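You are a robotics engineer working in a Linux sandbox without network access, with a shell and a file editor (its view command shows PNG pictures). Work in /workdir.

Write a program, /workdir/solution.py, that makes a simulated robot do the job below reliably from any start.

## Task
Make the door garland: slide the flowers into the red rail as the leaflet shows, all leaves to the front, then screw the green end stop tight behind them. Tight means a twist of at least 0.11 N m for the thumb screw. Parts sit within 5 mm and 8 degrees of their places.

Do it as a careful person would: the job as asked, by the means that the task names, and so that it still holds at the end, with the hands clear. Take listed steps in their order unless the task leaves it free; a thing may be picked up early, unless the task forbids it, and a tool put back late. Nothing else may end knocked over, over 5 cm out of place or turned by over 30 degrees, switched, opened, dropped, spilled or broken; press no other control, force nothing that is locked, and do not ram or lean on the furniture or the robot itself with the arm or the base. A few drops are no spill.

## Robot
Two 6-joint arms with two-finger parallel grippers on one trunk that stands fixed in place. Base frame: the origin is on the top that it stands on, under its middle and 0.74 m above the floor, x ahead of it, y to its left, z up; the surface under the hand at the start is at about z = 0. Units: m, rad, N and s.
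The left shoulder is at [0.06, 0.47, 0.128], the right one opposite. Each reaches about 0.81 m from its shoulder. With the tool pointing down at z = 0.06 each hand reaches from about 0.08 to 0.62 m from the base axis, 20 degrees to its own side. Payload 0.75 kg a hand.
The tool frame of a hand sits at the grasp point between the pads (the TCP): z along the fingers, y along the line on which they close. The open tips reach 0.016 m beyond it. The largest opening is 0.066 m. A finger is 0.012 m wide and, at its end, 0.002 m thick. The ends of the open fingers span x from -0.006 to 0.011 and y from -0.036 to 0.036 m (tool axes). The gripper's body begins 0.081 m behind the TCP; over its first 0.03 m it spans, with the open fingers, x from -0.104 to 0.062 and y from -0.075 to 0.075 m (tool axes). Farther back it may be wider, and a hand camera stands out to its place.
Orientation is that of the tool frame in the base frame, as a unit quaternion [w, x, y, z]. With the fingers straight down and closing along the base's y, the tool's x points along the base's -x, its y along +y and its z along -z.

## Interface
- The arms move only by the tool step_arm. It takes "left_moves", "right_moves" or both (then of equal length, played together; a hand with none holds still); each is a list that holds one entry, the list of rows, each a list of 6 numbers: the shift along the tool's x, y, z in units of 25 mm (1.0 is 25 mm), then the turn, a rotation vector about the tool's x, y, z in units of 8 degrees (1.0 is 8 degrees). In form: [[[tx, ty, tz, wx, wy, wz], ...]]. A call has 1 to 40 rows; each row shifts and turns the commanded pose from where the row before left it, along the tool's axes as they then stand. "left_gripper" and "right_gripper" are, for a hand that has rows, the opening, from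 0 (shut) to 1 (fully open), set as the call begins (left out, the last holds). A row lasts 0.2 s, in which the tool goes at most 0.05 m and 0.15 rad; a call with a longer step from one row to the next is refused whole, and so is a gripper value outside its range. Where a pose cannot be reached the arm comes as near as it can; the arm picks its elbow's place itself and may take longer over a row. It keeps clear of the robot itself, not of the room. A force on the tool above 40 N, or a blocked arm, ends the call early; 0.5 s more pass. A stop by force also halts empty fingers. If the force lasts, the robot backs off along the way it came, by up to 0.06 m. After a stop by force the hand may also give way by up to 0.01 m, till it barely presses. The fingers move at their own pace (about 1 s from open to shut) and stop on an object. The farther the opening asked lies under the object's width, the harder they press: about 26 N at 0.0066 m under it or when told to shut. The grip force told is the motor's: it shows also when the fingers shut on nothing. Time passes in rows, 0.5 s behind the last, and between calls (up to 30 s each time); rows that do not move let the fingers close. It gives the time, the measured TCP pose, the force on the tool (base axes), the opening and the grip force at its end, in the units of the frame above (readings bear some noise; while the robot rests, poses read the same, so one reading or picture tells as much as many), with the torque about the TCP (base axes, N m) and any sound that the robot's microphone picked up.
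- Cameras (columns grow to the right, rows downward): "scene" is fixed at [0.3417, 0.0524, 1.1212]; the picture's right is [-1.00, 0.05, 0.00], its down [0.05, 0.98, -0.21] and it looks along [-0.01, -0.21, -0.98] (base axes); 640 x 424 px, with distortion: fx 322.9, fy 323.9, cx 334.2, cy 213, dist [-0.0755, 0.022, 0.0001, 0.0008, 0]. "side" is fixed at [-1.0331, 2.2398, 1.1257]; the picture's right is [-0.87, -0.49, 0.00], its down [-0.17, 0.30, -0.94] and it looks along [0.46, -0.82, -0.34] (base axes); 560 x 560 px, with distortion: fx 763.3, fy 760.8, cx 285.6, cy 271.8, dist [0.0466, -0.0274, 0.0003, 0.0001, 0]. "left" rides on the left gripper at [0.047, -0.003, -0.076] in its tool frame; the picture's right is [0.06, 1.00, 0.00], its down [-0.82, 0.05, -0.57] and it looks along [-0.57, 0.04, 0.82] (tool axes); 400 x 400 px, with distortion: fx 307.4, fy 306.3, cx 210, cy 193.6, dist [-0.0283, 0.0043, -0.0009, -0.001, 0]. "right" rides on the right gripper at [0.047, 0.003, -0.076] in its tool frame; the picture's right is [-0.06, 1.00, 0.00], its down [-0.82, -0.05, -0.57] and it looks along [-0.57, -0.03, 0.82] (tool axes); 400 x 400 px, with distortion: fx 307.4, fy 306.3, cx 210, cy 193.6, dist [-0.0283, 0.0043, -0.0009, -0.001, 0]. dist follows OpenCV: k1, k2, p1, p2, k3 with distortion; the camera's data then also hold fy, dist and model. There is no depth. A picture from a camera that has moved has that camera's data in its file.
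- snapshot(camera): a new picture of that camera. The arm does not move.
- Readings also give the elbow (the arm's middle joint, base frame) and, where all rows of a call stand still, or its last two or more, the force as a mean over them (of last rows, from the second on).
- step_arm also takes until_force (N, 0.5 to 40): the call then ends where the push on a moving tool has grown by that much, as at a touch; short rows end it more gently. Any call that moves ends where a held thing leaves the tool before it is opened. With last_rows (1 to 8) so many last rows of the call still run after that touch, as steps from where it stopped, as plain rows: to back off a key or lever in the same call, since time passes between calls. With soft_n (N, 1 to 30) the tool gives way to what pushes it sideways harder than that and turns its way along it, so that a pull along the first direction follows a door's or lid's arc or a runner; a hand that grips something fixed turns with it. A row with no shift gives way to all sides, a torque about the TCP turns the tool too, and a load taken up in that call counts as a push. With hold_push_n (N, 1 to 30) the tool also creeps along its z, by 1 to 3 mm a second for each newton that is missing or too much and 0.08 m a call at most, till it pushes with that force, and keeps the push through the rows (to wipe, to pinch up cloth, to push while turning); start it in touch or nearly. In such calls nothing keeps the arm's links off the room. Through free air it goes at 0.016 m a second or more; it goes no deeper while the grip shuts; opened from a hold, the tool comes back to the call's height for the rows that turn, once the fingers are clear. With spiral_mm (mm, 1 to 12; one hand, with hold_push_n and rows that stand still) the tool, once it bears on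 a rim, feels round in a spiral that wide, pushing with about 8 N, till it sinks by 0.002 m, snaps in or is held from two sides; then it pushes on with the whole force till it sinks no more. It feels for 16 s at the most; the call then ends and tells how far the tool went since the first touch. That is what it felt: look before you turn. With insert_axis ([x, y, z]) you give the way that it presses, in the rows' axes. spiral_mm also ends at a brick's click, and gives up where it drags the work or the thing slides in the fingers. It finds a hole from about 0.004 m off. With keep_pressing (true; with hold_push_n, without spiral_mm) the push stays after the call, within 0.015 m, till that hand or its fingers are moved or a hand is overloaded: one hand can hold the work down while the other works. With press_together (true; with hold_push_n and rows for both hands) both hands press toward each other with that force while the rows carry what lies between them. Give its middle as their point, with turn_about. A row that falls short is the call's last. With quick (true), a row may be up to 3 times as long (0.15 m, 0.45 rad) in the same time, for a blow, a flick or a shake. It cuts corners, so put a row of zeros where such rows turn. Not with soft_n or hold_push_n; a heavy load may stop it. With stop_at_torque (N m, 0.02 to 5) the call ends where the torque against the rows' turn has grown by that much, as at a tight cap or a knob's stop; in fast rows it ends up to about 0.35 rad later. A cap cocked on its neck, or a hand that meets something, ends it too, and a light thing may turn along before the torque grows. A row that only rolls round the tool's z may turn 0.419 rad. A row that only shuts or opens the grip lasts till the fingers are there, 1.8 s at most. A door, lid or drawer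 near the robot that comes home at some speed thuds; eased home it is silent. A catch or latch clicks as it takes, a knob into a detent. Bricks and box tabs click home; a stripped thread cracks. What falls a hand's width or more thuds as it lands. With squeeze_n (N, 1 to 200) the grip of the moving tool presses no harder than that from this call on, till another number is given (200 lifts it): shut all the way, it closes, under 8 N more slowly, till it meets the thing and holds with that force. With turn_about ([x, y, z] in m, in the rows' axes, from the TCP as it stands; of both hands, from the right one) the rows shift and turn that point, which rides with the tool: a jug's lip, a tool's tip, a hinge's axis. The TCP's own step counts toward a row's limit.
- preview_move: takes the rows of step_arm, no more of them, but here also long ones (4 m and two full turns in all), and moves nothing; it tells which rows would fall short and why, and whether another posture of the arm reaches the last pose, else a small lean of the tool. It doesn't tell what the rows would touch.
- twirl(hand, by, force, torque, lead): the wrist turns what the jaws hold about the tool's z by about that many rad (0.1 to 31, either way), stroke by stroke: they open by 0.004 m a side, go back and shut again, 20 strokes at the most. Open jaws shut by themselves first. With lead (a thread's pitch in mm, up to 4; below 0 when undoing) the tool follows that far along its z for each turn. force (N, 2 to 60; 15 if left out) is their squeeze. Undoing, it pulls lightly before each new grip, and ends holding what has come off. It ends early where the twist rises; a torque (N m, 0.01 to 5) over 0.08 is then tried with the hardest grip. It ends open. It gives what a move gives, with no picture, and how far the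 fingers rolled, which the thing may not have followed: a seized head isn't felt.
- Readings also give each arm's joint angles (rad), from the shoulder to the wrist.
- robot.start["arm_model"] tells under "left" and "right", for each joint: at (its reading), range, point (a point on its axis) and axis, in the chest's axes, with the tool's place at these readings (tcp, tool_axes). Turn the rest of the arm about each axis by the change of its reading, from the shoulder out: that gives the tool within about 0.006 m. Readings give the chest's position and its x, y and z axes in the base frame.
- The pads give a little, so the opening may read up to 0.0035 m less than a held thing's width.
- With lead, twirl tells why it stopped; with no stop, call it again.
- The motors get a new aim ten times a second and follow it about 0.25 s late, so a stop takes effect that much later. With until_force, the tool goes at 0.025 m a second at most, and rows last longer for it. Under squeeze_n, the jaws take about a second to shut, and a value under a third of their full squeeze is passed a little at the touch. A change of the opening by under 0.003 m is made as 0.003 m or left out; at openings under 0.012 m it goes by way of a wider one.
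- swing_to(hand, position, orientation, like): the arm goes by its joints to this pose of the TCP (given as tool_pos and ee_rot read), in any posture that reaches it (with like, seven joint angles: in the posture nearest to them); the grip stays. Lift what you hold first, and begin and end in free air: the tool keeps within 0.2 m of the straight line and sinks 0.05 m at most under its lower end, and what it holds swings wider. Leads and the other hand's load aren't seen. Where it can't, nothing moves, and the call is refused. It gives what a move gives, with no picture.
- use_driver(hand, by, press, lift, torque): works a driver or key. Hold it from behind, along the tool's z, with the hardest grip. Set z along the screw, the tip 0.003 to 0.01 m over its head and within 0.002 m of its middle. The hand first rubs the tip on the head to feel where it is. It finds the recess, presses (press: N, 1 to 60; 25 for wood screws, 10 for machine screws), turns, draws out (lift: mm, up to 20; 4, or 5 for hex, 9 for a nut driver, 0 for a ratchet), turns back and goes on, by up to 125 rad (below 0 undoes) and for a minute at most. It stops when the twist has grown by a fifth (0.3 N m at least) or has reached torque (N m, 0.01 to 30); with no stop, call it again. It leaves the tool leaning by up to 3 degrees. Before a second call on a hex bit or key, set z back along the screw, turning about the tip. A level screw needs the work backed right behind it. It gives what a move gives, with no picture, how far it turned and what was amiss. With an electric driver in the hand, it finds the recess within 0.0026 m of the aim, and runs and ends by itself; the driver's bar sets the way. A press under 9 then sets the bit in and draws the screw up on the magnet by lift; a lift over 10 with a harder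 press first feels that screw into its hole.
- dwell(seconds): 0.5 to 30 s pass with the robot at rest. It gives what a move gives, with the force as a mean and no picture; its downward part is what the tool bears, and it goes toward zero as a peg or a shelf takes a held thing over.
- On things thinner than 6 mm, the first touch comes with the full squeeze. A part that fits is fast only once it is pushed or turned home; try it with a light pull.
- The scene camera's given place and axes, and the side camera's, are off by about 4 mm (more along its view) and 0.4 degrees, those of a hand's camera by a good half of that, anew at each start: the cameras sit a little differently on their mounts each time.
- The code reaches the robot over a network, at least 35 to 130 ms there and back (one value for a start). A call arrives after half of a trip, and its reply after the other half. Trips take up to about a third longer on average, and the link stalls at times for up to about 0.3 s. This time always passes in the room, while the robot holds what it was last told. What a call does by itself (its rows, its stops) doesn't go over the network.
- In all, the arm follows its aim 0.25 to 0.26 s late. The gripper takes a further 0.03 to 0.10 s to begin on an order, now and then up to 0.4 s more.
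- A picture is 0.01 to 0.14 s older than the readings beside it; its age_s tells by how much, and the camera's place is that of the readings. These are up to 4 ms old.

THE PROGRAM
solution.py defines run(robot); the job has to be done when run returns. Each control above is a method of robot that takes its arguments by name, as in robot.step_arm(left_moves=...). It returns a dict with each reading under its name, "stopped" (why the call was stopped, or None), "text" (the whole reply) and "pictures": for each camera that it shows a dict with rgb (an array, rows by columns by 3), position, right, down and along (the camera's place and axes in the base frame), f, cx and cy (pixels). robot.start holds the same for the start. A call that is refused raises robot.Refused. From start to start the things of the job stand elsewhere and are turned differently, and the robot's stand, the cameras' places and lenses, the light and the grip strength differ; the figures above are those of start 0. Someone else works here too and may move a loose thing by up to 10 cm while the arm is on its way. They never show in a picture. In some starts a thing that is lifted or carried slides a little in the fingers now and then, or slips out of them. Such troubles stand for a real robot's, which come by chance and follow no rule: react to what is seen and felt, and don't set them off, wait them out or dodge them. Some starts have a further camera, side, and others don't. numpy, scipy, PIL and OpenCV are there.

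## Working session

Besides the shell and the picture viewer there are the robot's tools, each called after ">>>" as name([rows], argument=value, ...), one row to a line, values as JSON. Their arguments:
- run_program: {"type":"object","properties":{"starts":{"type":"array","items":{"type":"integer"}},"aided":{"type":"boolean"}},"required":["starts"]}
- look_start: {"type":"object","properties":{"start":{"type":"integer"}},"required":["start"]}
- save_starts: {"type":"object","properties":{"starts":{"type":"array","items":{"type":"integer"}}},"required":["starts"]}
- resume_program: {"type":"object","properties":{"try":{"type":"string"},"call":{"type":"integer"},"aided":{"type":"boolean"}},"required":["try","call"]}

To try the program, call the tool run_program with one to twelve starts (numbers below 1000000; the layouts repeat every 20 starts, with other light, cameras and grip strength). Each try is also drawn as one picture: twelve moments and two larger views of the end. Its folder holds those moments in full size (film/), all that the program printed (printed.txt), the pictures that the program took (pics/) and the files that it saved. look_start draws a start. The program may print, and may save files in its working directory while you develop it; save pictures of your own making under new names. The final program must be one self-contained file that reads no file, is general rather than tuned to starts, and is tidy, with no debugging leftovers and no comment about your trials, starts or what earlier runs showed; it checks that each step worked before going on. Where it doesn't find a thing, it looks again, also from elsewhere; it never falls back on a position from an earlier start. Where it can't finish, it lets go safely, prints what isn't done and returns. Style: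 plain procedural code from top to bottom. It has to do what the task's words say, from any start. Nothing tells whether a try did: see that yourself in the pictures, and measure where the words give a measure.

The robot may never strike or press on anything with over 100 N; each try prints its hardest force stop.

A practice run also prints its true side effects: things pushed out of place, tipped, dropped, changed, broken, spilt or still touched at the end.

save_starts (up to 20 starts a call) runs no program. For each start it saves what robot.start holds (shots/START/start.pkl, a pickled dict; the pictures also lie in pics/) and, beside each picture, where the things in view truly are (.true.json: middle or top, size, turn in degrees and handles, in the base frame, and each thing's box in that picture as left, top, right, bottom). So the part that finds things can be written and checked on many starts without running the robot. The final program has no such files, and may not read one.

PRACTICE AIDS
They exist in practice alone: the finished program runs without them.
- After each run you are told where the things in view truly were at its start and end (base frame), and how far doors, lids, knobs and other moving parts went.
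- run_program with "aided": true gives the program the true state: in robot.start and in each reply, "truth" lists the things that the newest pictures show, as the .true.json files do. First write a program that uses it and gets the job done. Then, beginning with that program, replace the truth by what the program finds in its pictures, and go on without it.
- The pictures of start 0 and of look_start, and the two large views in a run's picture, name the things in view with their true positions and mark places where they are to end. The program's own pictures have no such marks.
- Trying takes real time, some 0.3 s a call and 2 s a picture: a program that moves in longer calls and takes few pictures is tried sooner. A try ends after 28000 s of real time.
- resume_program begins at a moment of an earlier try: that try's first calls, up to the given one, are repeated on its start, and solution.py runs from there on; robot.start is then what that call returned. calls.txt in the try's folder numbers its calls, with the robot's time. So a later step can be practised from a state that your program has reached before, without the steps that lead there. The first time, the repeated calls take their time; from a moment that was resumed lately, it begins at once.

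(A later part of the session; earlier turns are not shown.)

```bash
cd /workdir && ls && wc -l src/*.py
```

```text
bak
dev
pics
runs
shots
solution.py
src
start0
v
   10 src/00_head.py
  308 src/10_arm.py
   68 src/20_paint.py
  101 src/25_models.py
  243 src/30_fit.py
   88 src/40_look.py
   89 src/45_room.py
  254 src/50_find.py
  213 src/60_plan.py
  242 src/70_handle.py
  286 src/80_job.py
 1902 total
```

```bash
cd /workdir && cat src/00_head.py src/10_arm.py src/20_paint.py
```

```text
"""Makes the door garland: nine flowers into the rail, then the end stop and its screw."""
import contextlib
import functools
import math

import cv2
import numpy as np
from scipy.spatial import ConvexHull
from scipy.spatial.transform import Rotation

# ---------------------------------------------------------------- frames

X, Y, Z = np.eye(3)
MM = 0.001
DEG = math.pi / 180


def turn(vector):
    """Rotation matrix of a rotation vector."""
    return cv2.Rodrigues(np.asarray(vector, float))[0]


def turn_of(matrix):
    """Rotation vector of a rotation matrix."""
    return Rotation.from_matrix(matrix).as_rotvec()


def frame(position=(0, 0, 0), axes=None):
    pose = np.eye(4)
    pose[:3, 3] = position
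    if axes is not None:
        pose[:3, :3] = axes
    return pose


def inverse(pose):
    return frame(-pose[:3, :3].T @ pose[:3, 3], pose[:3, :3].T)


def apply(pose, points):
    return np.asarray(points, float) @ pose[:3, :3].T + pose[:3, 3]


def shifted(pose, shift):
    return frame(pose[:3, 3] + shift, pose[:3, :3])


def backed(pose, distance):
    """A tool's pose drawn back along its fingers."""
    return shifted(pose, -distance * pose[:3, 2])


def at_height(pose, z):
    return shifted(pose, (z - pose[2, 3]) * Z)


def unit(vector):
    return np.asarray(vector, float) / max(np.linalg.norm(vector), 1e-12)


def wrap(angle):
    return (angle + math.pi) % (2 * math.pi) - math.pi


def heading(vector):
    return math.atan2(vector[1], vector[0])


def angle_between(a, b):
    return math.acos(np.clip(unit(a) @ unit(b), -1, 1))


def tilt_of(pose):
    return angle_between(pose[:3, 2], Z)


def shortest_turn(a, b):
    """Rotation vector that takes direction a to direction b."""
    return unit(np.cross(a, b)) * angle_between(a, b)


def nudged(pose, step, pivot):
    """A pose shifted and turned about one of its own points; the step is in the outer frame."""
    point = apply(pose, pivot)
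    spin = turn(step[3:])
    return frame(point + step[:3] + spin @ (pose[:3, 3] - point), spin @ pose[:3, :3])


def step_between(pose, other, pivot):
    return np.r_[apply(other, pivot) - apply(pose, pivot), turn_of(other[:3, :3] @ pose[:3, :3].T)]


def down(yaw, pitch=0.0):
    """Tool axes with the fingers down and the camera looking along yaw.
    A positive pitch raises the camera's side of the hand."""
    return turn(yaw * Z) @ turn(pitch * Y) @ np.diag([-1.0, 1.0, -1.0])


# ---------------------------------------------------------------- arm

HANDS = ("left", "right")
SIDE = {"left": 1, "right": -1}
UPPER_ARM = np.array([0.05955, 0.0, 0.3])
FOREARM, HAND_LENGTH = 0.3, 0.2
JOINT_LOW = np.array([-3.0, -1.75, 0.42, -2.95, 0.25, -2.98])
JOINT_HIGH = np.array([3.0, 1.18, 3.0, 2.95, 2.15, 2.98])
FULL_OPENING = 0.066

S = {}  # what is known of the robot and the room during a run


def shoulder(hand):
    return S["shoulder"][hand]


def forward(hand, q):
    axes = turn(q[0] * Z) @ turn(q[1] * Y)
    place = shoulder(hand) + axes @ UPPER_ARM
    axes = axes @ turn(q[2] * Y)
    place = place + FOREARM * axes[:, 2]
    axes = axes @ turn(q[3] * Z) @ turn(q[4] * Y) @ turn(q[5] * Z)
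    return frame(place + HAND_LENGTH * axes[:, 2], axes)


def joints_for(hand, pose):
    wrist = pose[:3, 3] - HAND_LENGTH * pose[:3, 2] - shoulder(hand)
    upper = np.linalg.norm(UPPER_ARM)
    crank = math.atan2(UPPER_ARM[0], UPPER_ARM[2])
    bend = math.acos(np.clip((wrist @ wrist - upper ** 2 - FOREARM ** 2) / (2 * upper * FOREARM), -1, 1))
    waist = heading(wrist)
    lift = (math.atan2(math.hypot(wrist[0], wrist[1]), wrist[2]) - crank
            - math.atan2(FOREARM * math.sin(bend), upper + FOREARM * math.cos(bend)))
    rest = (turn(waist * Z) @ turn((lift + bend + crank) * Y)).T @ pose[:3, :3]
    return np.array([waist, lift, bend + crank, math.atan2(rest[1, 2], rest[0, 2]),
                     math.acos(np.clip(rest[2, 2], -1, 1)), math.atan2(rest[2, 1], -rest[2, 0])])


def give(hand, q, errors):
    """How far the joints truly stand from their readings: a fixed part and one that grows with the arm's reach."""
    forearm = math.sin(q[1] + q[2])
    return errors[:6] + [0, errors[18] * (math.sin(q[1] + 0.2) + forearm - 1.2), errors[19] * (forearm - 0.9), 0, 0, 0]


def tool_at(hand, q, errors):
    return nudged(np.eye(4), errors[6:12], shoulder(hand)) @ forward(hand, q + give(hand, q, errors))


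def readings_for(hand, pose):
    """The joint readings at which the tool truly has this pose."""
    errors = S["errors"][hand]
    q = joints_for(hand, inverse(nudged(np.eye(4), errors[6:12], shoulder(hand))) @ pose)
    return q - give(hand, q, errors)


def can_reach(hand, pose, margin=0.04):
    q = readings_for(hand, pose)
    return (q > JOINT_LOW + margin).all() and (q < JOINT_HIGH - margin).all()


def note(reply):
    S["reply"] = reply
    return reply


def read_pose(hand):
    w, x, y, z = S["reply"][hand + "_ee_rot"]
    return frame(S["reply"][hand + "_tool_pos"], Rotation.from_quat([x, y, z, w]).as_matrix())


def read_joints(hand):
    return joints_for(hand, read_pose(hand))


def tool(hand):
    return tool_at(hand, read_joints(hand), S["errors"][hand])


def opening(hand):
    return S["reply"][hand + "_gripper_width"]


def lead(hand, q, way):
    """How far each joint's aim has to lie ahead of it while it moves the given way (+1 or -1)."""
    pose = forward(hand, q)
    reach = np.linalg.norm((pose[:3, 3] - 0.14 * pose[:3, 2] - shoulder(hand))[:2])
    sag = np.array([0, -0.048 * reach, -0.010, 0, 0.003, 0])
    friction = np.array([0.003, 0.006 + 0.034 * reach, 0.010, 0.003, 0.004, 0.003])
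    return sag + way * friction * S["friction"][hand]


def lean_and_yaw(hand, pose):
    """An orientation as a lean from straight down and a yaw within the wrist's range."""
    lean = shortest_turn(-Z, pose[:3, 2])
    yaw = heading(-(turn(-lean) @ pose[:3, 0]))
    q = joints_for(hand, pose)
    middle = q[0] - q[5] - 0.5 * q[3]
    return lean, middle + wrap(yaw - middle)


def straight_path(hand, start, end, speed):
    (lean0, yaw0), (lean1, yaw1) = lean_and_yaw(hand, start), lean_and_yaw(hand, end)
    shift = end[:3, 3] - start[:3, 3]
    swing = np.linalg.norm(lean1 - lean0) + abs(yaw1 - yaw0)
    count = 1 + int(max(np.linalg.norm(shift) / (0.2 * speed), swing / min(0.105, speed)))
    return [frame(start[:3, 3] + t * shift, turn(lean0 + t * (lean1 - lean0)) @ down(yaw0 + t * (yaw1 - yaw0)))
            for t in np.arange(1, count + 1) / count]


def send_aims(hand, aims, rest=1, **options):
    """Plays a list of joint aims as rows; returns why it was stopped, or None."""
    rows, before = [], forward(hand, S["aim"][hand])
    for q in aims:
        after = forward(hand, q)
        step = inverse(before) @ after
        swing = turn_of(step[:3, :3])
        parts = 1 + int(max(np.linalg.norm(step[:3, 3]) / 0.048, np.linalg.norm(swing) / 0.145))
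        for k in range(parts):
            shift = turn(-swing * k / parts) @ step[:3, 3] / parts
            rows.append([*(shift / 0.025), *(swing / parts / (8 * DEG))])
        before = after
    rows += [[0.0] * 6] * rest
    if aims:
        S["aim"][hand] = np.array(aims[-1])
    for first in range(0, len(rows), 40):
        reply = note(S["robot"].step_arm(**{hand + "_moves": [rows[first:first + 40]]}, **S["order"].pop(hand, {}), **options))
        stopped = reply["stopped"]
        if not stopped and "out of reach" in reply["text"]:
            note(S["robot"].swing_to(hand=hand, position=reply[hand + "_tool_pos"], orientation=reply[hand + "_ee_rot"]))
            stopped = "out of reach"
        if stopped:
            S["aim"][hand] = read_joints(hand)
            S["way"][hand] = np.zeros(6)
            return stopped
    return None


def follow(hand, joint_path, touching=False, **options):
    """Moves through joint angles, with the aims set ahead by what friction and sag take."""
    at, old_way = read_joints(hand), S["way"][hand]
    way, run, aim, aims = old_way.copy(), np.zeros(6), S["aim"][hand].copy(), []
    for q in joint_path:
        moves = np.abs(q - at) > 0.0004
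        new_way = np.where(moves, np.sign(q - at), way)
        run = np.where(new_way == way, run, 0) + np.where(moves, np.abs(q - at), 0)
        way, at = new_way, np.where(moves, q, at)
        aim = np.where(moves, q + lead(hand, q, way), aim)
        aims.append(aim)
    stopped = send_aims(hand, aims, **options)
    if stopped:
        return stopped
    S["way"][hand] = way
    if not touching:
        q = read_joints(hand)
        short = (at - q) * way
        span = np.abs(lead(hand, q, 1) - lead(hand, q, -1))
        reversed_ = (way * old_way < 0) & (run > 0.004) & (run < 0.25)
        change = np.where(reversed_, np.clip(0.25 * short / span, -0.1, 0.1), 0)
        S["friction"][hand] = np.clip(S["friction"][hand] * (1 + change), 0.5, 1.7)
        slid = (run > 0.0015) & (short < 0.8 * run)
        S["aim"][hand] = np.where(slid, q + lead(hand, q, way), S["aim"][hand])
    return None


def move(hand, poses, speed=0.16, **options):
    """Moves the tool in straight lines through poses."""
    path, at = [], tool(hand)
    for pose in poses:
        path += straight_path(hand, at, pose, speed)
        at = pose
    return follow(hand, [readings_for(hand, pose) for pose in path], **options)


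def settle(hand, pose, point=(0, 0, 0), within=0.0005, tries=5, slack=None):
    """Corrects in small steps till a point of the tool is in place; along the direction slack it matters little.
    Each joint that moves lands a little off, the shoulder and the elbow most when turned back, so few are used."""
    scale, turned_back = np.diag([1, 1, 0.6, 0.06, 0.06, 0.06]), np.array([0, 1, 1, 0, 0, 0])
    if slack is not None:
        scale[:3, :3] = np.eye(3) - 0.85 * np.outer(slack, slack)
        scale[3:, 3:], turned_back = 0.04 * np.eye(3), 4 * turned_back
    for _ in range(tries):
        here, q, way = tool(hand), read_joints(hand), S["way"][hand]
        miss = scale @ step_between(here, pose, point)
        if np.linalg.norm(miss[:3]) < within and np.linalg.norm(miss[3:]) < 3 * within:
            break
        slopes = scale @ np.column_stack([step_between(here, tool_at(hand, q + 1e-5 * axis, S["errors"][hand]), point)
                                          for axis in np.eye(6)]) / 1e-5

        def likely_miss(step):
            scatter = 0.002 * (step != 0) * (1 + (step * way < 0) * turned_back)
            return np.sum((miss - slopes @ step) ** 2) + np.sum((slopes * scatter) ** 2)

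        step = min((used * np.linalg.lstsq(slopes * used, miss, rcond=None)[0]
                    for used in map(np.array, np.ndindex((2,) * 6)) if used[:5].any()), key=likely_miss)
        if follow(hand, [q + step]):
            break
        stuck = (np.abs(step) > 0.0004) & ((read_joints(hand) - q) * step < 0.3 * step ** 2)
        S["aim"][hand] -= stuck * (0.3 * step + 0.08 * np.sign(step) * (lead(hand, q, 1) - lead(hand, q, -1)))
    return step_between(tool(hand), pose, point)


def set_grip(hand, width, rest=1, **options):
    """Sets the fingers' opening; without rest, they only begin to move with the arm's next move."""
    S["order"][hand] = {hand + "_gripper": min(1.0, width / FULL_OPENING), **options}
    return send_aims(hand, [], rest=rest)


def start_arms(robot):
    S.clear()
    S.update(robot=robot, reply=robot.start, shoulder={}, aim={}, way={}, friction={}, errors={}, order={})
    for hand in HANDS:
        S["shoulder"][hand] = np.add(robot.start["chest position"], robot.start["arm_model"][hand]["point"][1])
        S["friction"][hand] = np.ones(6)
        S["errors"][hand] = np.zeros(20)
        S["way"][hand] = np.zeros(6)
        q = read_joints(hand)
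        S["aim"][hand] = q + lead(hand, q, 0)


# ---------------------------------------------------------------- colours

BLUE, WOOD, GREEN, WHITE, DARK, RED, ORANGE, YELLOW, GOLD, ROSE = range(10)
ANY = -1

# How each paint looks: weight, then the middle and the spread of (warmth, greenness, log brightness).
SHADES = [
    (BLUE, 0.6, -0.53, -0.01, 5.5, 0.032, 0.021, 0.27),
    (BLUE, 0.8, -0.51, -0.01, 5.6, 0.034, 0.021, 0.23),
    (WOOD, 0.6, 0.23, 0.00, 5.8, 0.035, 0.015, 0.24),
    (WOOD, 0.8, 0.26, 0.00, 5.6, 0.025, 0.015, 0.29),
    (GREEN, 0.3, -0.26, 0.40, 4.5, 0.082, 0.159, 0.36),
    (GREEN, 0.4, -0.06, 0.44, 5.1, 0.028, 0.062, 0.25),
    (GREEN, 0.5, 0.02, 0.38, 5.5, 0.048, 0.084, 0.26),
    (GREEN, 0.7, 0.04, 0.61, 5.1, 0.026, 0.061, 0.25),
    (GREEN, 0.2, 0.01, 0.20, 5.0, 0.030, 0.040, 0.25),
    (WHITE, 0.9, 0.04, 0.01, 6.0, 0.024, 0.015, 0.34),
    (WHITE, 0.4, 0.08, 0.03, 5.3, 0.029, 0.019, 0.34),
    (DARK, 0.6, -0.03, -0.04, 4.4, 0.054, 0.024, 0.30),
    (DARK, 0.8, 0.05, -0.01, 4.4, 0.050, 0.022, 0.36),
    (DARK, 0.2, 0.05, 0.40, 3.7, 0.070, 0.130, 0.22),
    (RED, 0.2, 0.07, -0.39, 4.4, 0.099, 0.056, 0.40),
    (RED, 0.4, 0.15, -0.14, 5.5, 0.035, 0.040, 0.27),
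    (RED, 0.4, 0.26, -0.25, 5.2, 0.038, 0.037, 0.33),
    (RED, 0.5, 0.36, -0.35, 5.0, 0.036, 0.037, 0.31),
    (RED, 0.6, 0.44, -0.43, 4.8, 0.038, 0.040, 0.37),
    (ORANGE, 0.8, 0.62, -0.22, 4.9, 0.039, 0.033, 0.26),
    (ORANGE, 0.6, 0.64, -0.31, 4.4, 0.040, 0.048, 0.30),
    (YELLOW, 1.0, 0.52, 0.16, 5.0, 0.031, 0.036, 0.34),
    (GOLD, 0.3, 0.04, 0.05, 6.6, 0.050, 0.040, 0.16),
    (GOLD, 0.2, 0.13, 0.19, 5.0, 0.118, 0.063, 0.23),
    (GOLD, 0.3, 0.22, 0.17, 6.4, 0.061, 0.034, 0.18),
    (GOLD, 0.4, 0.36, 0.15, 6.1, 0.031, 0.029, 0.21),
    (GOLD, 0.8, 0.40, 0.13, 5.7, 0.026, 0.018, 0.25),
    (GOLD, 0.3, 0.46, 0.08, 4.9, 0.040, 0.030, 0.30),
    (ROSE, 0.6, 0.49, -0.51, 3.5, 0.083, 0.071, 0.32),
    (ROSE, 0.8, 0.64, -0.66, 4.1, 0.043, 0.043, 0.31),
]
WOOD_COLOUR = np.array([1.0, 0.72, 0.43])


def shade_of(rgb):
    red, green, blue = cv2.split(rgb)
    total = red + green + blue + 12
    return (red - blue) / total, (2 * green - red - blue) / total, np.log(total)


def white_balance(camera, rgb):
    """Gains that take a camera's colour cast out, judged by the table's wood in its pictures so far."""
    warmth, greenness, brightness = shade_of(rgb)
    wood = rgb[(np.abs(warmth - 0.26) < 0.11) & (np.abs(greenness) < 0.06) & (brightness > 4.8)]
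    seen = S["wood"].setdefault(camera, [])
    if len(wood) > 6000:
        seen.append(np.median(wood / wood[:, :1], axis=0))
    gains = WOOD_COLOUR / np.median(seen, axis=0) if seen else np.ones(3)
    return np.clip(gains / gains.mean(), 0.8, 1.2).astype(np.float32)


def paint_chances(rgb):
    """For each pixel and paint, how well the colour suits it: 1 for the likeliest paint."""
    shade = shade_of(rgb)
    chances = np.zeros((10,) + rgb.shape[:2], np.float32)
    for paint, weight, *numbers in SHADES:
        off = 1 + sum(((values - middle) / spread) ** 2 for values, middle, spread in zip(shade, numbers, numbers[3:])) / 7
        chances[paint] = np.maximum(chances[paint], (weight / math.prod(numbers[3:])) ** 0.6 / (off * off * off))
    return chances / chances.max(0)
```

```bash
cd /workdir && cat src/25_models.py src/30_fit.py src/40_look.py
```

```text
# ---------------------------------------------------------------- shapes, in millimetres, made of convex parts

def part(paint, points, traced=True):
    points = np.asarray(points, float) * MM
    middle = (points.min(0) + points.max(0)) / 2
    return {"paint": paint, "points": points, "traced": traced, "middle": middle,
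            "planes": np.unique(np.round(ConvexHull(points).equations, 6), axis=0).astype(np.float32),
            "radius": np.linalg.norm(points - middle, axis=1).max()}


def prism(paint, plan, low, high, traced=True):
    return part(paint, [(x, y, z) for z in (low, high) for x, y in plan], traced)


def oblong(xs, ys):
    return [(x, y) for x in xs for y in ys]


def topped(paint, plan, low, high, side=ANY):
    """A prism of which only the top face has a dependable colour."""
    return [prism(paint, plan, high - 0.2, high), prism(side, plan, low, high - 0.2, traced=False)]


def turned(paint, profile, sides=16, at=(0, 0), traced=True):
    ring = np.arange(sides) * 2 * math.pi / sides
    return part(paint, [(at[0] + r * math.cos(a), at[1] + r * math.sin(a), z) for r, z in profile for a in ring], traced)


def rail_parts():
    """The origin lies on the board under the screw hole; y runs to the closed end."""
    parts = topped(RED, oblong((-15, 15), (-21, 369.5)), 0, 6, RED) + topped(RED, oblong((-10, 10), (364, 369.5)), 6, 13, RED)
    parts.append(turned(DARK, [(2.75, 5.9), (2.75, 6.05)]))
    for s in (-1, 1):
        parts += topped(RED, oblong((12 * s, 15 * s), (-21, 25.2)), 6, 11.1, RED)
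        parts += topped(GOLD, [(15.1 * s, 25.2), (9 * s, 25.2), (5.5 * s, 32.2), (5.5 * s, 364), (15.1 * s, 364)], 11, 13.1)
        parts.append(prism(ANY, oblong((10.5 * s, 15 * s), (25.2, 369.5)), 6, 11, traced=False))
    return parts


def board_parts():
    """The board and the blocks that hold the rail, in the rail's frame."""
    parts = topped(BLUE, oblong((-94.8, 165.2), (-196, 464)), -12, 0)
    for ys in ((-32.9, -21.8), (370.2, 381.3)):
        parts += topped(WOOD, oblong((-12, 12), ys), 0, 5.1)
    for s in (-1, 1):
        for ys in ((52.4, 76.3), (297.4, 321.3)):
            parts += topped(WOOD, oblong((15.7 * s, 27.1 * s), ys), 0, 7.1)
    return parts


def finger_parts(width, margin=0):
    parts = []
    for s in (-1, 1):
        inner, more = width / MM / 2 - margin, 2 * margin
        tip = [(x, s * (inner + y), 16.1 + margin) for x in (-1.6 - margin, 8.4 + margin) for y in (0, 2 + more)]
        root = [(x, s * (inner + y), -55) for x in (-27.2 - margin, 22.1 + margin) for y in (7.1, 34.7 + more)]
        parts.append(part(DARK, tip + root))
    return parts


def slider_parts(paint):
    """The origin lies under the middle of the foot; y runs along the foot and the leaf points to -x."""
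    foot = [(a * x, b * y) for a in (-1, 1) for b in (-1, 1) for x, y in ((10, 15), (7, 19))]
    parts = [prism(WHITE, foot, 0, 3.2), turned(GREEN, [(4.1, 3.2), (4.1, 11)], 8), turned(GREEN, [(8.5, 11), (8.5, 12.2)], 12)]
    if paint == WHITE:
        buds = turned(WHITE, [(8, 17.5), (13.2, 20.5), (14.2, 23.5), (12, 27), (7.5, 30.3), (2, 32)])
        return parts + [turned(GREEN, [(3, 12.2), (7, 17.5)], 8), {**buds, "trust": 0.25}]
    leaf = [(-x, s * w, 11.9 - x / 64 + z) for s in (-1, 1) for z in (-0.3, 0.3) for x, w in
            ((6, 4.5), (14, 9.4), (25, 13.2), (38, 14.7), (51, 13.4), (64, 9.7), (74, 5.5), (83, 0.2))]
    radii = (7, 14.4, 16.5, 17.9, 15.2, 7) if paint == ROSE else (11, 17.2, 18, 16.7, 12.9, 6)
    head = turned(paint, list(zip(radii, (13, 16.5, 21.5, 26, 30.5, 34))), 20)
    return parts + [part(GREEN, leaf), {**head, "trust": 0.4 if paint == ROSE else 1.0}]


def squashed(parts, across, share):
    """A soft thing's parts as the fingers squeeze them along a direction."""
    scale = np.eye(3) - (1 - share) * np.outer(across, across)
    return [{**piece, **part(piece["paint"], piece["points"] @ scale / MM, piece["traced"])} for piece in parts]


def stop_parts():
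    return [prism(GREEN, oblong((-9.9, 9.9), (-19, 19)), 0, 15), turned(DARK, [(3.2, 14.9), (3.2, 15.05)])]


def screw_parts():
    """The origin lies at the tip."""
    parts = [turned(GOLD, [(r, low), (r, high)]) for r, low, high in
             ((2.2, 0, 18), (6.9, 18, 20.4), (4.4, 20.4, 34.2), (12.2, 34.2, 46.3))]
    return parts + [{**turned(WHITE, [(11.6, 46.3), (10.6, 48.7)]), "trust": 0.4}, turned(GREEN, [(7, 48.6), (4, 49)])]


def post_parts():
    """The wooden holder of the screw, in the rail's frame."""
    return [turned(WOOD, [(9.1, 22.1), (9.1, 22.3)], at=POST), turned(ANY, [(9.1, 0), (9.1, 22.1)], at=POST, traced=False),
            turned(DARK, [(3, 22.2), (3, 22.35)], at=POST)]


POST = (15.1, -146.1)
RAIL_PARTS, BOARD_PARTS = rail_parts(), board_parts()


# ---------------------------------------------------------------- fitting models to pictures

def given_pose(picture):
    axes = np.column_stack([picture["right"], picture["down"], picture["along"]])
    return frame(picture["position"], Rotation.from_matrix(axes).as_matrix())


def develop(camera, picture):
    """A picture with the lens distortion taken out, the chance of each paint at each pixel,
    and how plainly a pixel lies within one paint rather than in the blur between two."""
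    lens = np.array([[picture["f"], 0, picture["cx"]], [0, picture.get("fy", picture["f"]), picture["cy"]], [0, 0, 1]])
    size = picture["rgb"].shape[1::-1]
    maps = cv2.initUndistortRectifyMap(lens, np.asarray(picture.get("dist", np.zeros(5)), float), None, lens,
                                       size, cv2.CV_32FC1)
    rgb = cv2.remap(picture["rgb"].astype(np.float32), *maps, cv2.INTER_CUBIC, borderMode=cv2.BORDER_REPLICATE)
    rgb = cv2.GaussianBlur(np.clip(rgb, 0, 255), (0, 0), 0.7)
    rgb *= white_balance(camera, rgb)
    given, paints = given_pose(picture), paint_chances(rgb)
    plain = np.max([cv2.erode(chance, np.ones((3, 3))) for chance in paints], axis=0)
    return {"rgb": rgb, "paints": paints, "plain": plain, "focal": np.diag(lens)[:2], "centre": lens[:2, 2],
            "size": np.array(size), "given": given, "pose": given, "hiders": []}


def pixels_of(view, points):
    """Pixels of points in the camera's frame."""
    return points[..., :2] / np.maximum(points[..., 2:], 1e-4) * view["focal"] + view["centre"]


def rays_of(view, pixels):
    pixels = np.asarray(pixels, float)
    return np.concatenate([(pixels - view["centre"]) / view["focal"], np.ones(pixels.shape[:-1] + (1,))], -1)


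def seen_at(view, points):
    return pixels_of(view, apply(inverse(view["pose"]), points))


def on_level(view, pixels, z):
    """Where the rays of some pixels meet a level plane."""
    rays, eye = rays_of(view, pixels) @ view["pose"][:3, :3].T, view["pose"][:3, 3]
    return eye + rays * (z - eye[2]) / np.minimum(rays[..., 2:], -1e-3)


def sample(image, pixels):
    pixels = pixels.astype(np.float32)
    return cv2.remap(image, pixels[..., 0], pixels[..., 1], cv2.INTER_LINEAR, borderMode=cv2.BORDER_REPLICATE)


def first_hit(parts, pose, rays):
    """Depth and number of the first part that each ray meets (-1 for none); pose is in the camera's frame."""
    back = np.linalg.inv(pose)
    eye, ways = back[:3, 3], (rays @ back[:3, :3].T).astype(np.float32)
    lengths = (ways ** 2).sum(1)
    depth, which = np.full(len(rays), np.inf), np.full(len(rays), -1)
    for number, part in enumerate(parts):
        to_middle = part["middle"] - eye
        near = np.flatnonzero(to_middle @ to_middle - (ways @ to_middle) ** 2 / lengths < part["radius"] ** 2)
        if not len(near):
            continue
        slope = part["planes"][:, :3] @ ways[near].T
        slope[slope == 0] = 1e-9
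        meet = -(part["planes"][:, :3] @ eye + part["planes"][:, 3]).astype(np.float32)[:, None] / slope
        enter, leave = np.where(slope < 0, meet, 0).max(0), np.where(slope > 0, meet, np.inf).min(0)
        hit = (enter < leave) & (enter < depth[near])
        depth[near[hit]], which[near[hit]] = enter[hit], number
    return depth, which


def hidden(view, rays, depth, others=()):
    """Which rays are blocked, nearer than depth, by the fingers or by other things given in the camera's frame."""
    blocked = np.zeros(len(rays), bool)
    for parts, pose in [*view["hiders"], *others]:
        blocked |= first_hit(parts, pose, rays)[0] < depth
    return blocked


def outline(view, parts, pose, spacing, inset, others=()):
    """Points on a model's visible borders between paints: model points, normals, parts and outer paints."""
    points, normals, numbers = [], [], []
    for number, part in enumerate(parts):
        if not part["traced"]:
            continue
        corners = part["points"]
        depth = apply(pose, corners)[:, 2] - 0.02
        if depth.max() <= 0:
            continue
        if depth.min() < 0:
            front, rear = corners[depth > 0], corners[depth <= 0]
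            share = (depth[depth > 0][:, None] / (depth[depth > 0][:, None] - depth[depth <= 0]))[..., None]
            corners = np.vstack([front, (front[:, None] + share * (rear - front[:, None])).reshape(-1, 3)])
        seen = apply(pose, corners)
        pixels = pixels_of(view, seen)
        if (pixels.max(0) < 0).any() or (pixels.min(0) > view["size"]).any():
            continue
        a = cv2.convexHull(pixels.astype(np.float32), returnPoints=False)[:, 0]
        b = np.roll(a, -1)
        sides = pixels[b] - pixels[a]
        lengths = np.linalg.norm(sides, axis=1)
        ends = np.cumsum(lengths)
        marks = np.arange(spacing / 2, ends[-1], spacing)
        side = np.searchsorted(ends, marks)
        share = 1 - (ends[side] - marks) / lengths[side]
        a, b = a[side], b[side]
        share = share * seen[a, 2] / (share * seen[a, 2] + (1 - share) * seen[b, 2])
        points.append(corners[a] + share[:, None] * (corners[b] - corners[a]))
        normals.append(sides[side][:, ::-1] * [1, -1] / lengths[side, None])
        numbers.append(np.full(len(side), number))
    if not points:
        return np.zeros((0, 3)), np.zeros((0, 2)), np.zeros(0, int), np.zeros(0, int)
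    points, normals, numbers = np.vstack(points), np.vstack(normals), np.concatenate(numbers)
    pixels = pixels_of(view, apply(pose, points))
    keep = ((pixels > 3) & (pixels < view["size"] - 4)).all(1)
    points, normals, numbers, pixels = points[keep], normals[keep], numbers[keep], pixels[keep]
    rays = rays_of(view, np.vstack([pixels + k * normals for k in (-inset, -0.3, 0.3, inset)]))
    depth = np.tile(apply(pose, points)[:, 2], 4)
    paint = np.array([part["paint"] for part in parts] + [ANY])
    hit = first_hit(parts, pose, rays)[1].reshape(4, -1)
    inner, outer = paint[hit[1]], paint[hit[2]]
    keep = (hit[1] == numbers) & (inner != outer) & (paint[hit[0]] == inner) & (paint[hit[3]] != inner)
    outer = np.where(paint[hit[3]] == outer, outer, ANY)
    keep &= ~hidden(view, rays, depth + 0.004, others).reshape(4, -1).any(0)
    return points[keep], normals[keep], numbers[keep], outer[keep]


def find_edges(view, pixels, normals, inner, outer, reach, inset):
    """Along each normal, the offset of the best border between the two paints, and how good it is."""
    steps = np.arange(-reach - inset, reach + inset + 0.1, 0.5)
    gap = int(round(2 * inset))
    line = pixels[:, None] + steps[:, None] * normals[:, None]
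    along = normals[:, None, ::-1] * [1, -1]
    colours = sum(sample(view["rgb"], line + k * along) for k in (-1, 0, 1)) / 3
    cells = np.clip(np.round(line).astype(int), 0, view["size"] - 1)
    rows = np.arange(len(pixels))
    is_inner = view["paints"][inner[:, None], cells[..., 1], cells[..., 0]]
    is_outer = np.where(outer[:, None] == ANY, 1 - is_inner, view["paints"][outer[:, None], cells[..., 1], cells[..., 0]])
    match = np.sqrt(np.clip(is_inner[:, :-2 * gap] * is_outer[:, 2 * gap:], 0, 1))
    change = np.linalg.norm(colours[:, gap + 1:1 - gap] - colours[:, gap - 1:-1 - gap], axis=2)
    offsets = steps[gap:-gap]
    peak = np.zeros(change.shape, bool)
    peak[:, 1:-1] = (change[:, 1:-1] >= change[:, :-2]) & (change[:, 1:-1] > change[:, 2:])
    merit = peak * match * change / (change + 6)
    best = np.clip((merit * (1 - 0.5 * (offsets / reach) ** 2)).argmax(1), 1, len(offsets) - 2)
    left, middle, right = (change[rows, best + k] for k in (-1, 0, 1))
    fine = np.clip(0.5 * (left - right) / np.minimum(left - 2 * middle + right, -1e-6), -1, 1)
    return offsets[best] + 0.5 * fine, merit[rows, best]


def edge_terms(view, parts, pose, pivot, reach, spacing, others):
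    """For a model at a pose in the room, one row for each point of its outline: how far each of the six
    ways to move shifts the point, where the edge was found, how clearly, and how far the shape is trusted."""
    back = inverse(view["pose"])
    in_camera = back @ pose
    inset = 2.5 if np.linalg.norm(apply(in_camera, parts[0]["middle"])) < 0.17 else 1.5
    others = [(other, back @ place) for other, place in others]
    points, normals, numbers, outer = outline(view, parts, in_camera, spacing, inset, others)
    if len(points) < 3:
        return np.zeros((0, 9))
    inner, trust = np.array([(piece["paint"], piece.get("trust", 1.0)) for piece in parts])[numbers].T
    seen = apply(in_camera, points)
    offsets, merits = find_edges(view, pixels_of(view, seen), normals, inner.astype(int), outer, reach, inset)
    across = normals * view["focal"] / seen[:, 2:]
    pull = np.column_stack([across, -(across * seen[:, :2]).sum(1) / seen[:, 2]]) @ back[:3, :3]
    return np.column_stack([pull, np.cross(apply(pose, points) - apply(pose, pivot), pull), offsets, merits, trust])


def fit(views, parts, guess, spread, pivot=(0, 0, 0), reaches=(10, 7, 5, 3, 3), spacing=4, others=(), prior=None):
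    """Refines a pose on the edges in some pictures. spread tells how far it may lie from the prior (or the guess):
    three shifts and three turns in the room's axes, or their information matrix. Returns the pose, the share
    of its edges that were found, and the information matrix of what they tell."""
    pose, prior = guess, guess if prior is None else prior
    firmness = np.diag(np.asarray(spread, float) ** -2.0) if np.ndim(spread) == 1 else spread
    found, told = 0.0, np.zeros((6, 6))
    for reach in reaches:
        terms = np.vstack([edge_terms(view, parts, pose, pivot, reach, spacing, others) for view in views])
        if len(terms) < 6:
            return pose, 0.0, np.zeros((6, 6))
        slopes, (offsets, merits, trust) = terms[:, :6], terms[:, 6:].T
        to_prior, step = step_between(pose, prior, pivot), np.zeros(6)
        for width in (0.6, 0.4, 0.25, 0.25):
            miss = (offsets - slopes @ step) / np.maximum(width * reach, 0.8 / trust)
            weights = trust ** 2 * merits * (merits > 0.08) / (1 + miss ** 2) ** 2 * spacing / 8
            told = slopes.T @ (slopes * weights[:, None])
            step = np.linalg.solve(told + firmness, slopes.T @ (weights * offsets) + firmness @ to_prior)
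        pose = nudged(pose, step, pivot)
        found = np.average((merits > 0.15) & (np.abs(offsets - slopes @ step) < 1.5 / trust), weights=trust)
    return pose, found, told


def drawn(view, parts, pose, step=1):
    """A model's paints in a window of a picture (ANY where it is not), and that window as two slices.
    The parts are drawn in the order of their height in the model, those nearest to the camera last."""
    in_camera = inverse(view["pose"]) @ pose
    eye = inverse(in_camera)[2, 3]
    shapes = []
    for piece in sorted(parts, key=lambda piece: -abs(eye - piece["middle"][2])):
        seen = apply(in_camera, piece["points"])
        if seen[:, 2].min() > 0.01:
            shapes.append((piece["paint"], cv2.convexHull(pixels_of(view, seen).astype(np.float32))[:, 0]))
    corners = np.vstack([shape for _, shape in shapes] or [np.zeros((1, 2))])
    low, high = (np.clip(bound, 0, view["size"]).astype(int) for bound in (corners.min(0), corners.max(0) + 2))
    paints = np.full(-((low - high) // step)[::-1], ANY, np.int8)
    for paint, shape in shapes if paints.size else []:
        cv2.fillConvexPoly(paints, np.round((shape - low) * 16 / step).astype(np.int32), int(paint), shift=4)
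    return paints, (slice(low[1], high[1], step), slice(low[0], high[0], step))


def overlap(views, parts, pose):
    """How much of a model's area has the right colour, less how much has a wrong one, and all the area
    that could be judged. Both are in square millimetres, summed over the pictures."""
    gain = area = 0.0
    for view in views:
        scale = np.linalg.norm(pose[:3, 3] - view["pose"][:3, 3]) / view["focal"][0] / MM
        step = max(1, int(1.2 / scale))
        paints, window = drawn(view, parts, pose, step)
        judged = (paints != ANY) & view["free"][window]
        chances = view["paints"][(slice(None),) + window][(paints[judged], *np.nonzero(judged))]
        right, wrong = chances.sum(), ((1 - chances) * (0.2 + 0.8 * view["plain"][window][judged])).sum()
        gain += (right - wrong) * (scale * step) ** 2
        area += (right + wrong) * (scale * step) ** 2
    return gain, area


def search(views, parts, groups, spread, pivot, rounds, settle):
    """Starts from the best poses of each group and tries others near them, in ever smaller steps."""
    chance = np.random.default_rng(0)

    def ranked(entries):
        return sorted(entries, key=lambda entry: -entry[0])

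    best = [entry for group in groups
            for entry in ranked((overlap(views, parts, pose)[0], pose) for pose in group)[:1 + 3 // len(groups)]]
    for number in range(rounds):
        for place, (gain, pose) in enumerate(best):
            for _ in range(12):
                trial = settle(nudged(pose, chance.normal(size=6) * spread * 0.8 ** number, pivot))
                trial_gain = overlap(views, parts, trial)[0]
                if trial_gain > gain:
                    gain, pose = trial_gain, trial
            best[place] = gain, pose
        best = ranked(best)[:max(1, int(0.75 * len(best)))]
    return best[0][1]


# ---------------------------------------------------------------- looking, and learning the arms' errors

# Expected size of each arm's errors: joints, base shift and turn, camera shift and turn, give under its own weight.
ERROR_SPREAD = np.array([.015, .012, .012, .03, .035, .04, .011, .011, .002, .003, .005, .008,
                         .0025, .0025, .0025, .005, .005, .005, .003, .003])


def mount_of(hand, errors):
    return nudged(S["mount"][hand], errors[12:18], np.zeros(3))


def camera_at(hand, q, errors):
    """The hand's camera in the room, or (without joint readings) in the tool's frame."""
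    return mount_of(hand, errors) if q is None else tool_at(hand, q, errors) @ mount_of(hand, errors)


def camera_slopes(hand, q):
    errors = S["errors"][hand]
    here = camera_at(hand, q, errors)
    return np.column_stack([step_between(here, camera_at(hand, q, errors + 1e-5 * way), np.zeros(3))
                            for way in np.eye(20)]) / 1e-5


def learn_errors(hand):
    """Weighs all sightings of the board and of the fingers against each other."""
    sightings = S["sightings"][hand]
    for _ in range(3):
        errors = S["errors"][hand]
        firmness, pull = np.diag(ERROR_SPREAD ** -2.0), -errors * ERROR_SPREAD ** -2.0
        for number, (q, camera, told, slopes) in enumerate(sightings):
            miss = step_between(camera_at(hand, q, errors), camera, np.zeros(3))
            weight = 1.0 if len(sightings) < 5 else 1 / (1 + miss @ told @ miss / 20)
            firmness += weight * slopes.T @ told @ slopes
            pull += weight * slopes.T @ told @ miss
        S["errors"][hand] = errors + np.linalg.solve(firmness, pull)
    S["doubt"][hand] = np.linalg.inv(firmness)


def sight(hand, view, q, parts, place, others=()):
    """Fits a model whose place is known to a picture and keeps what that tells of the camera's pose."""
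    view["pose"] = camera_at(hand, q, S["errors"][hand])
    slopes = camera_slopes(hand, q)
    floor = np.diag([0.0002] * 3 + [0.001] * 3) ** 2
    doubt = slopes @ S["doubt"][hand] @ slopes.T + 4 * floor
    eye = apply(inverse(place), view["pose"][:3, 3])
    blur = 310 * math.sqrt(np.trace(doubt[3:, 3:]) + np.trace(doubt[:3, :3]) / 0.1 ** 2)
    reaches = [reach for reach in (32, 24, 17, 12, 8) if reach < 2 * blur] + [5, 3, 3]
    pose, found, told = fit([view], parts, place, np.linalg.inv(doubt), eye, reaches, 5, others)
    if found > 0.5:
        told = told @ np.linalg.inv(np.eye(6) + floor @ told)
        S["sightings"][hand].append((q, place @ inverse(pose) @ view["pose"], told, slopes))
        learn_errors(hand)
    return found


def placed_models(things):
    return [(KINDS[thing["kind"]]["parts"], thing["pose"]) for thing in things]


def load_in(view):
    """What the hand holds as it takes a picture: a list of one thing, or an empty one."""
    return [{"kind": S["held"]["kind"], "pose": view["tool"] @ S["held"]["hold"]}] if S["held"] else []


def look(hand):
    """Takes a picture with a hand's camera and places it in the room."""
    view = develop(hand, S["robot"].snapshot(camera=hand)["pictures"][hand])
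    q = joints_for(hand, view["given"] @ inverse(S["mount"][hand]))
    view["hiders"] = [(finger_parts(opening(hand), margin=2), inverse(mount_of(hand, S["errors"][hand])))]
    view["tool"] = tool_at(hand, q, S["errors"][hand])
    sight(hand, view, q, BOARD_PARTS + RAIL_PARTS, S["board"], placed_models(S["loose"] + S["fixed"] + load_in(view)))
    view["pose"] = camera_at(hand, q, S["errors"][hand])
    view["tool"] = tool_at(hand, q, S["errors"][hand])
    return view


def overview():
    return develop("scene", S["robot"].snapshot(camera="scene")["pictures"]["scene"])


def start_cameras():
    S.update(mount={}, sightings={}, doubt={}, wood={})
    for hand in HANDS:
        S["mount"][hand] = inverse(read_pose(hand)) @ given_pose(S["robot"].start["pictures"][hand])
        S["sightings"][hand] = []
        S["doubt"][hand] = np.diag(ERROR_SPREAD ** 2)
```

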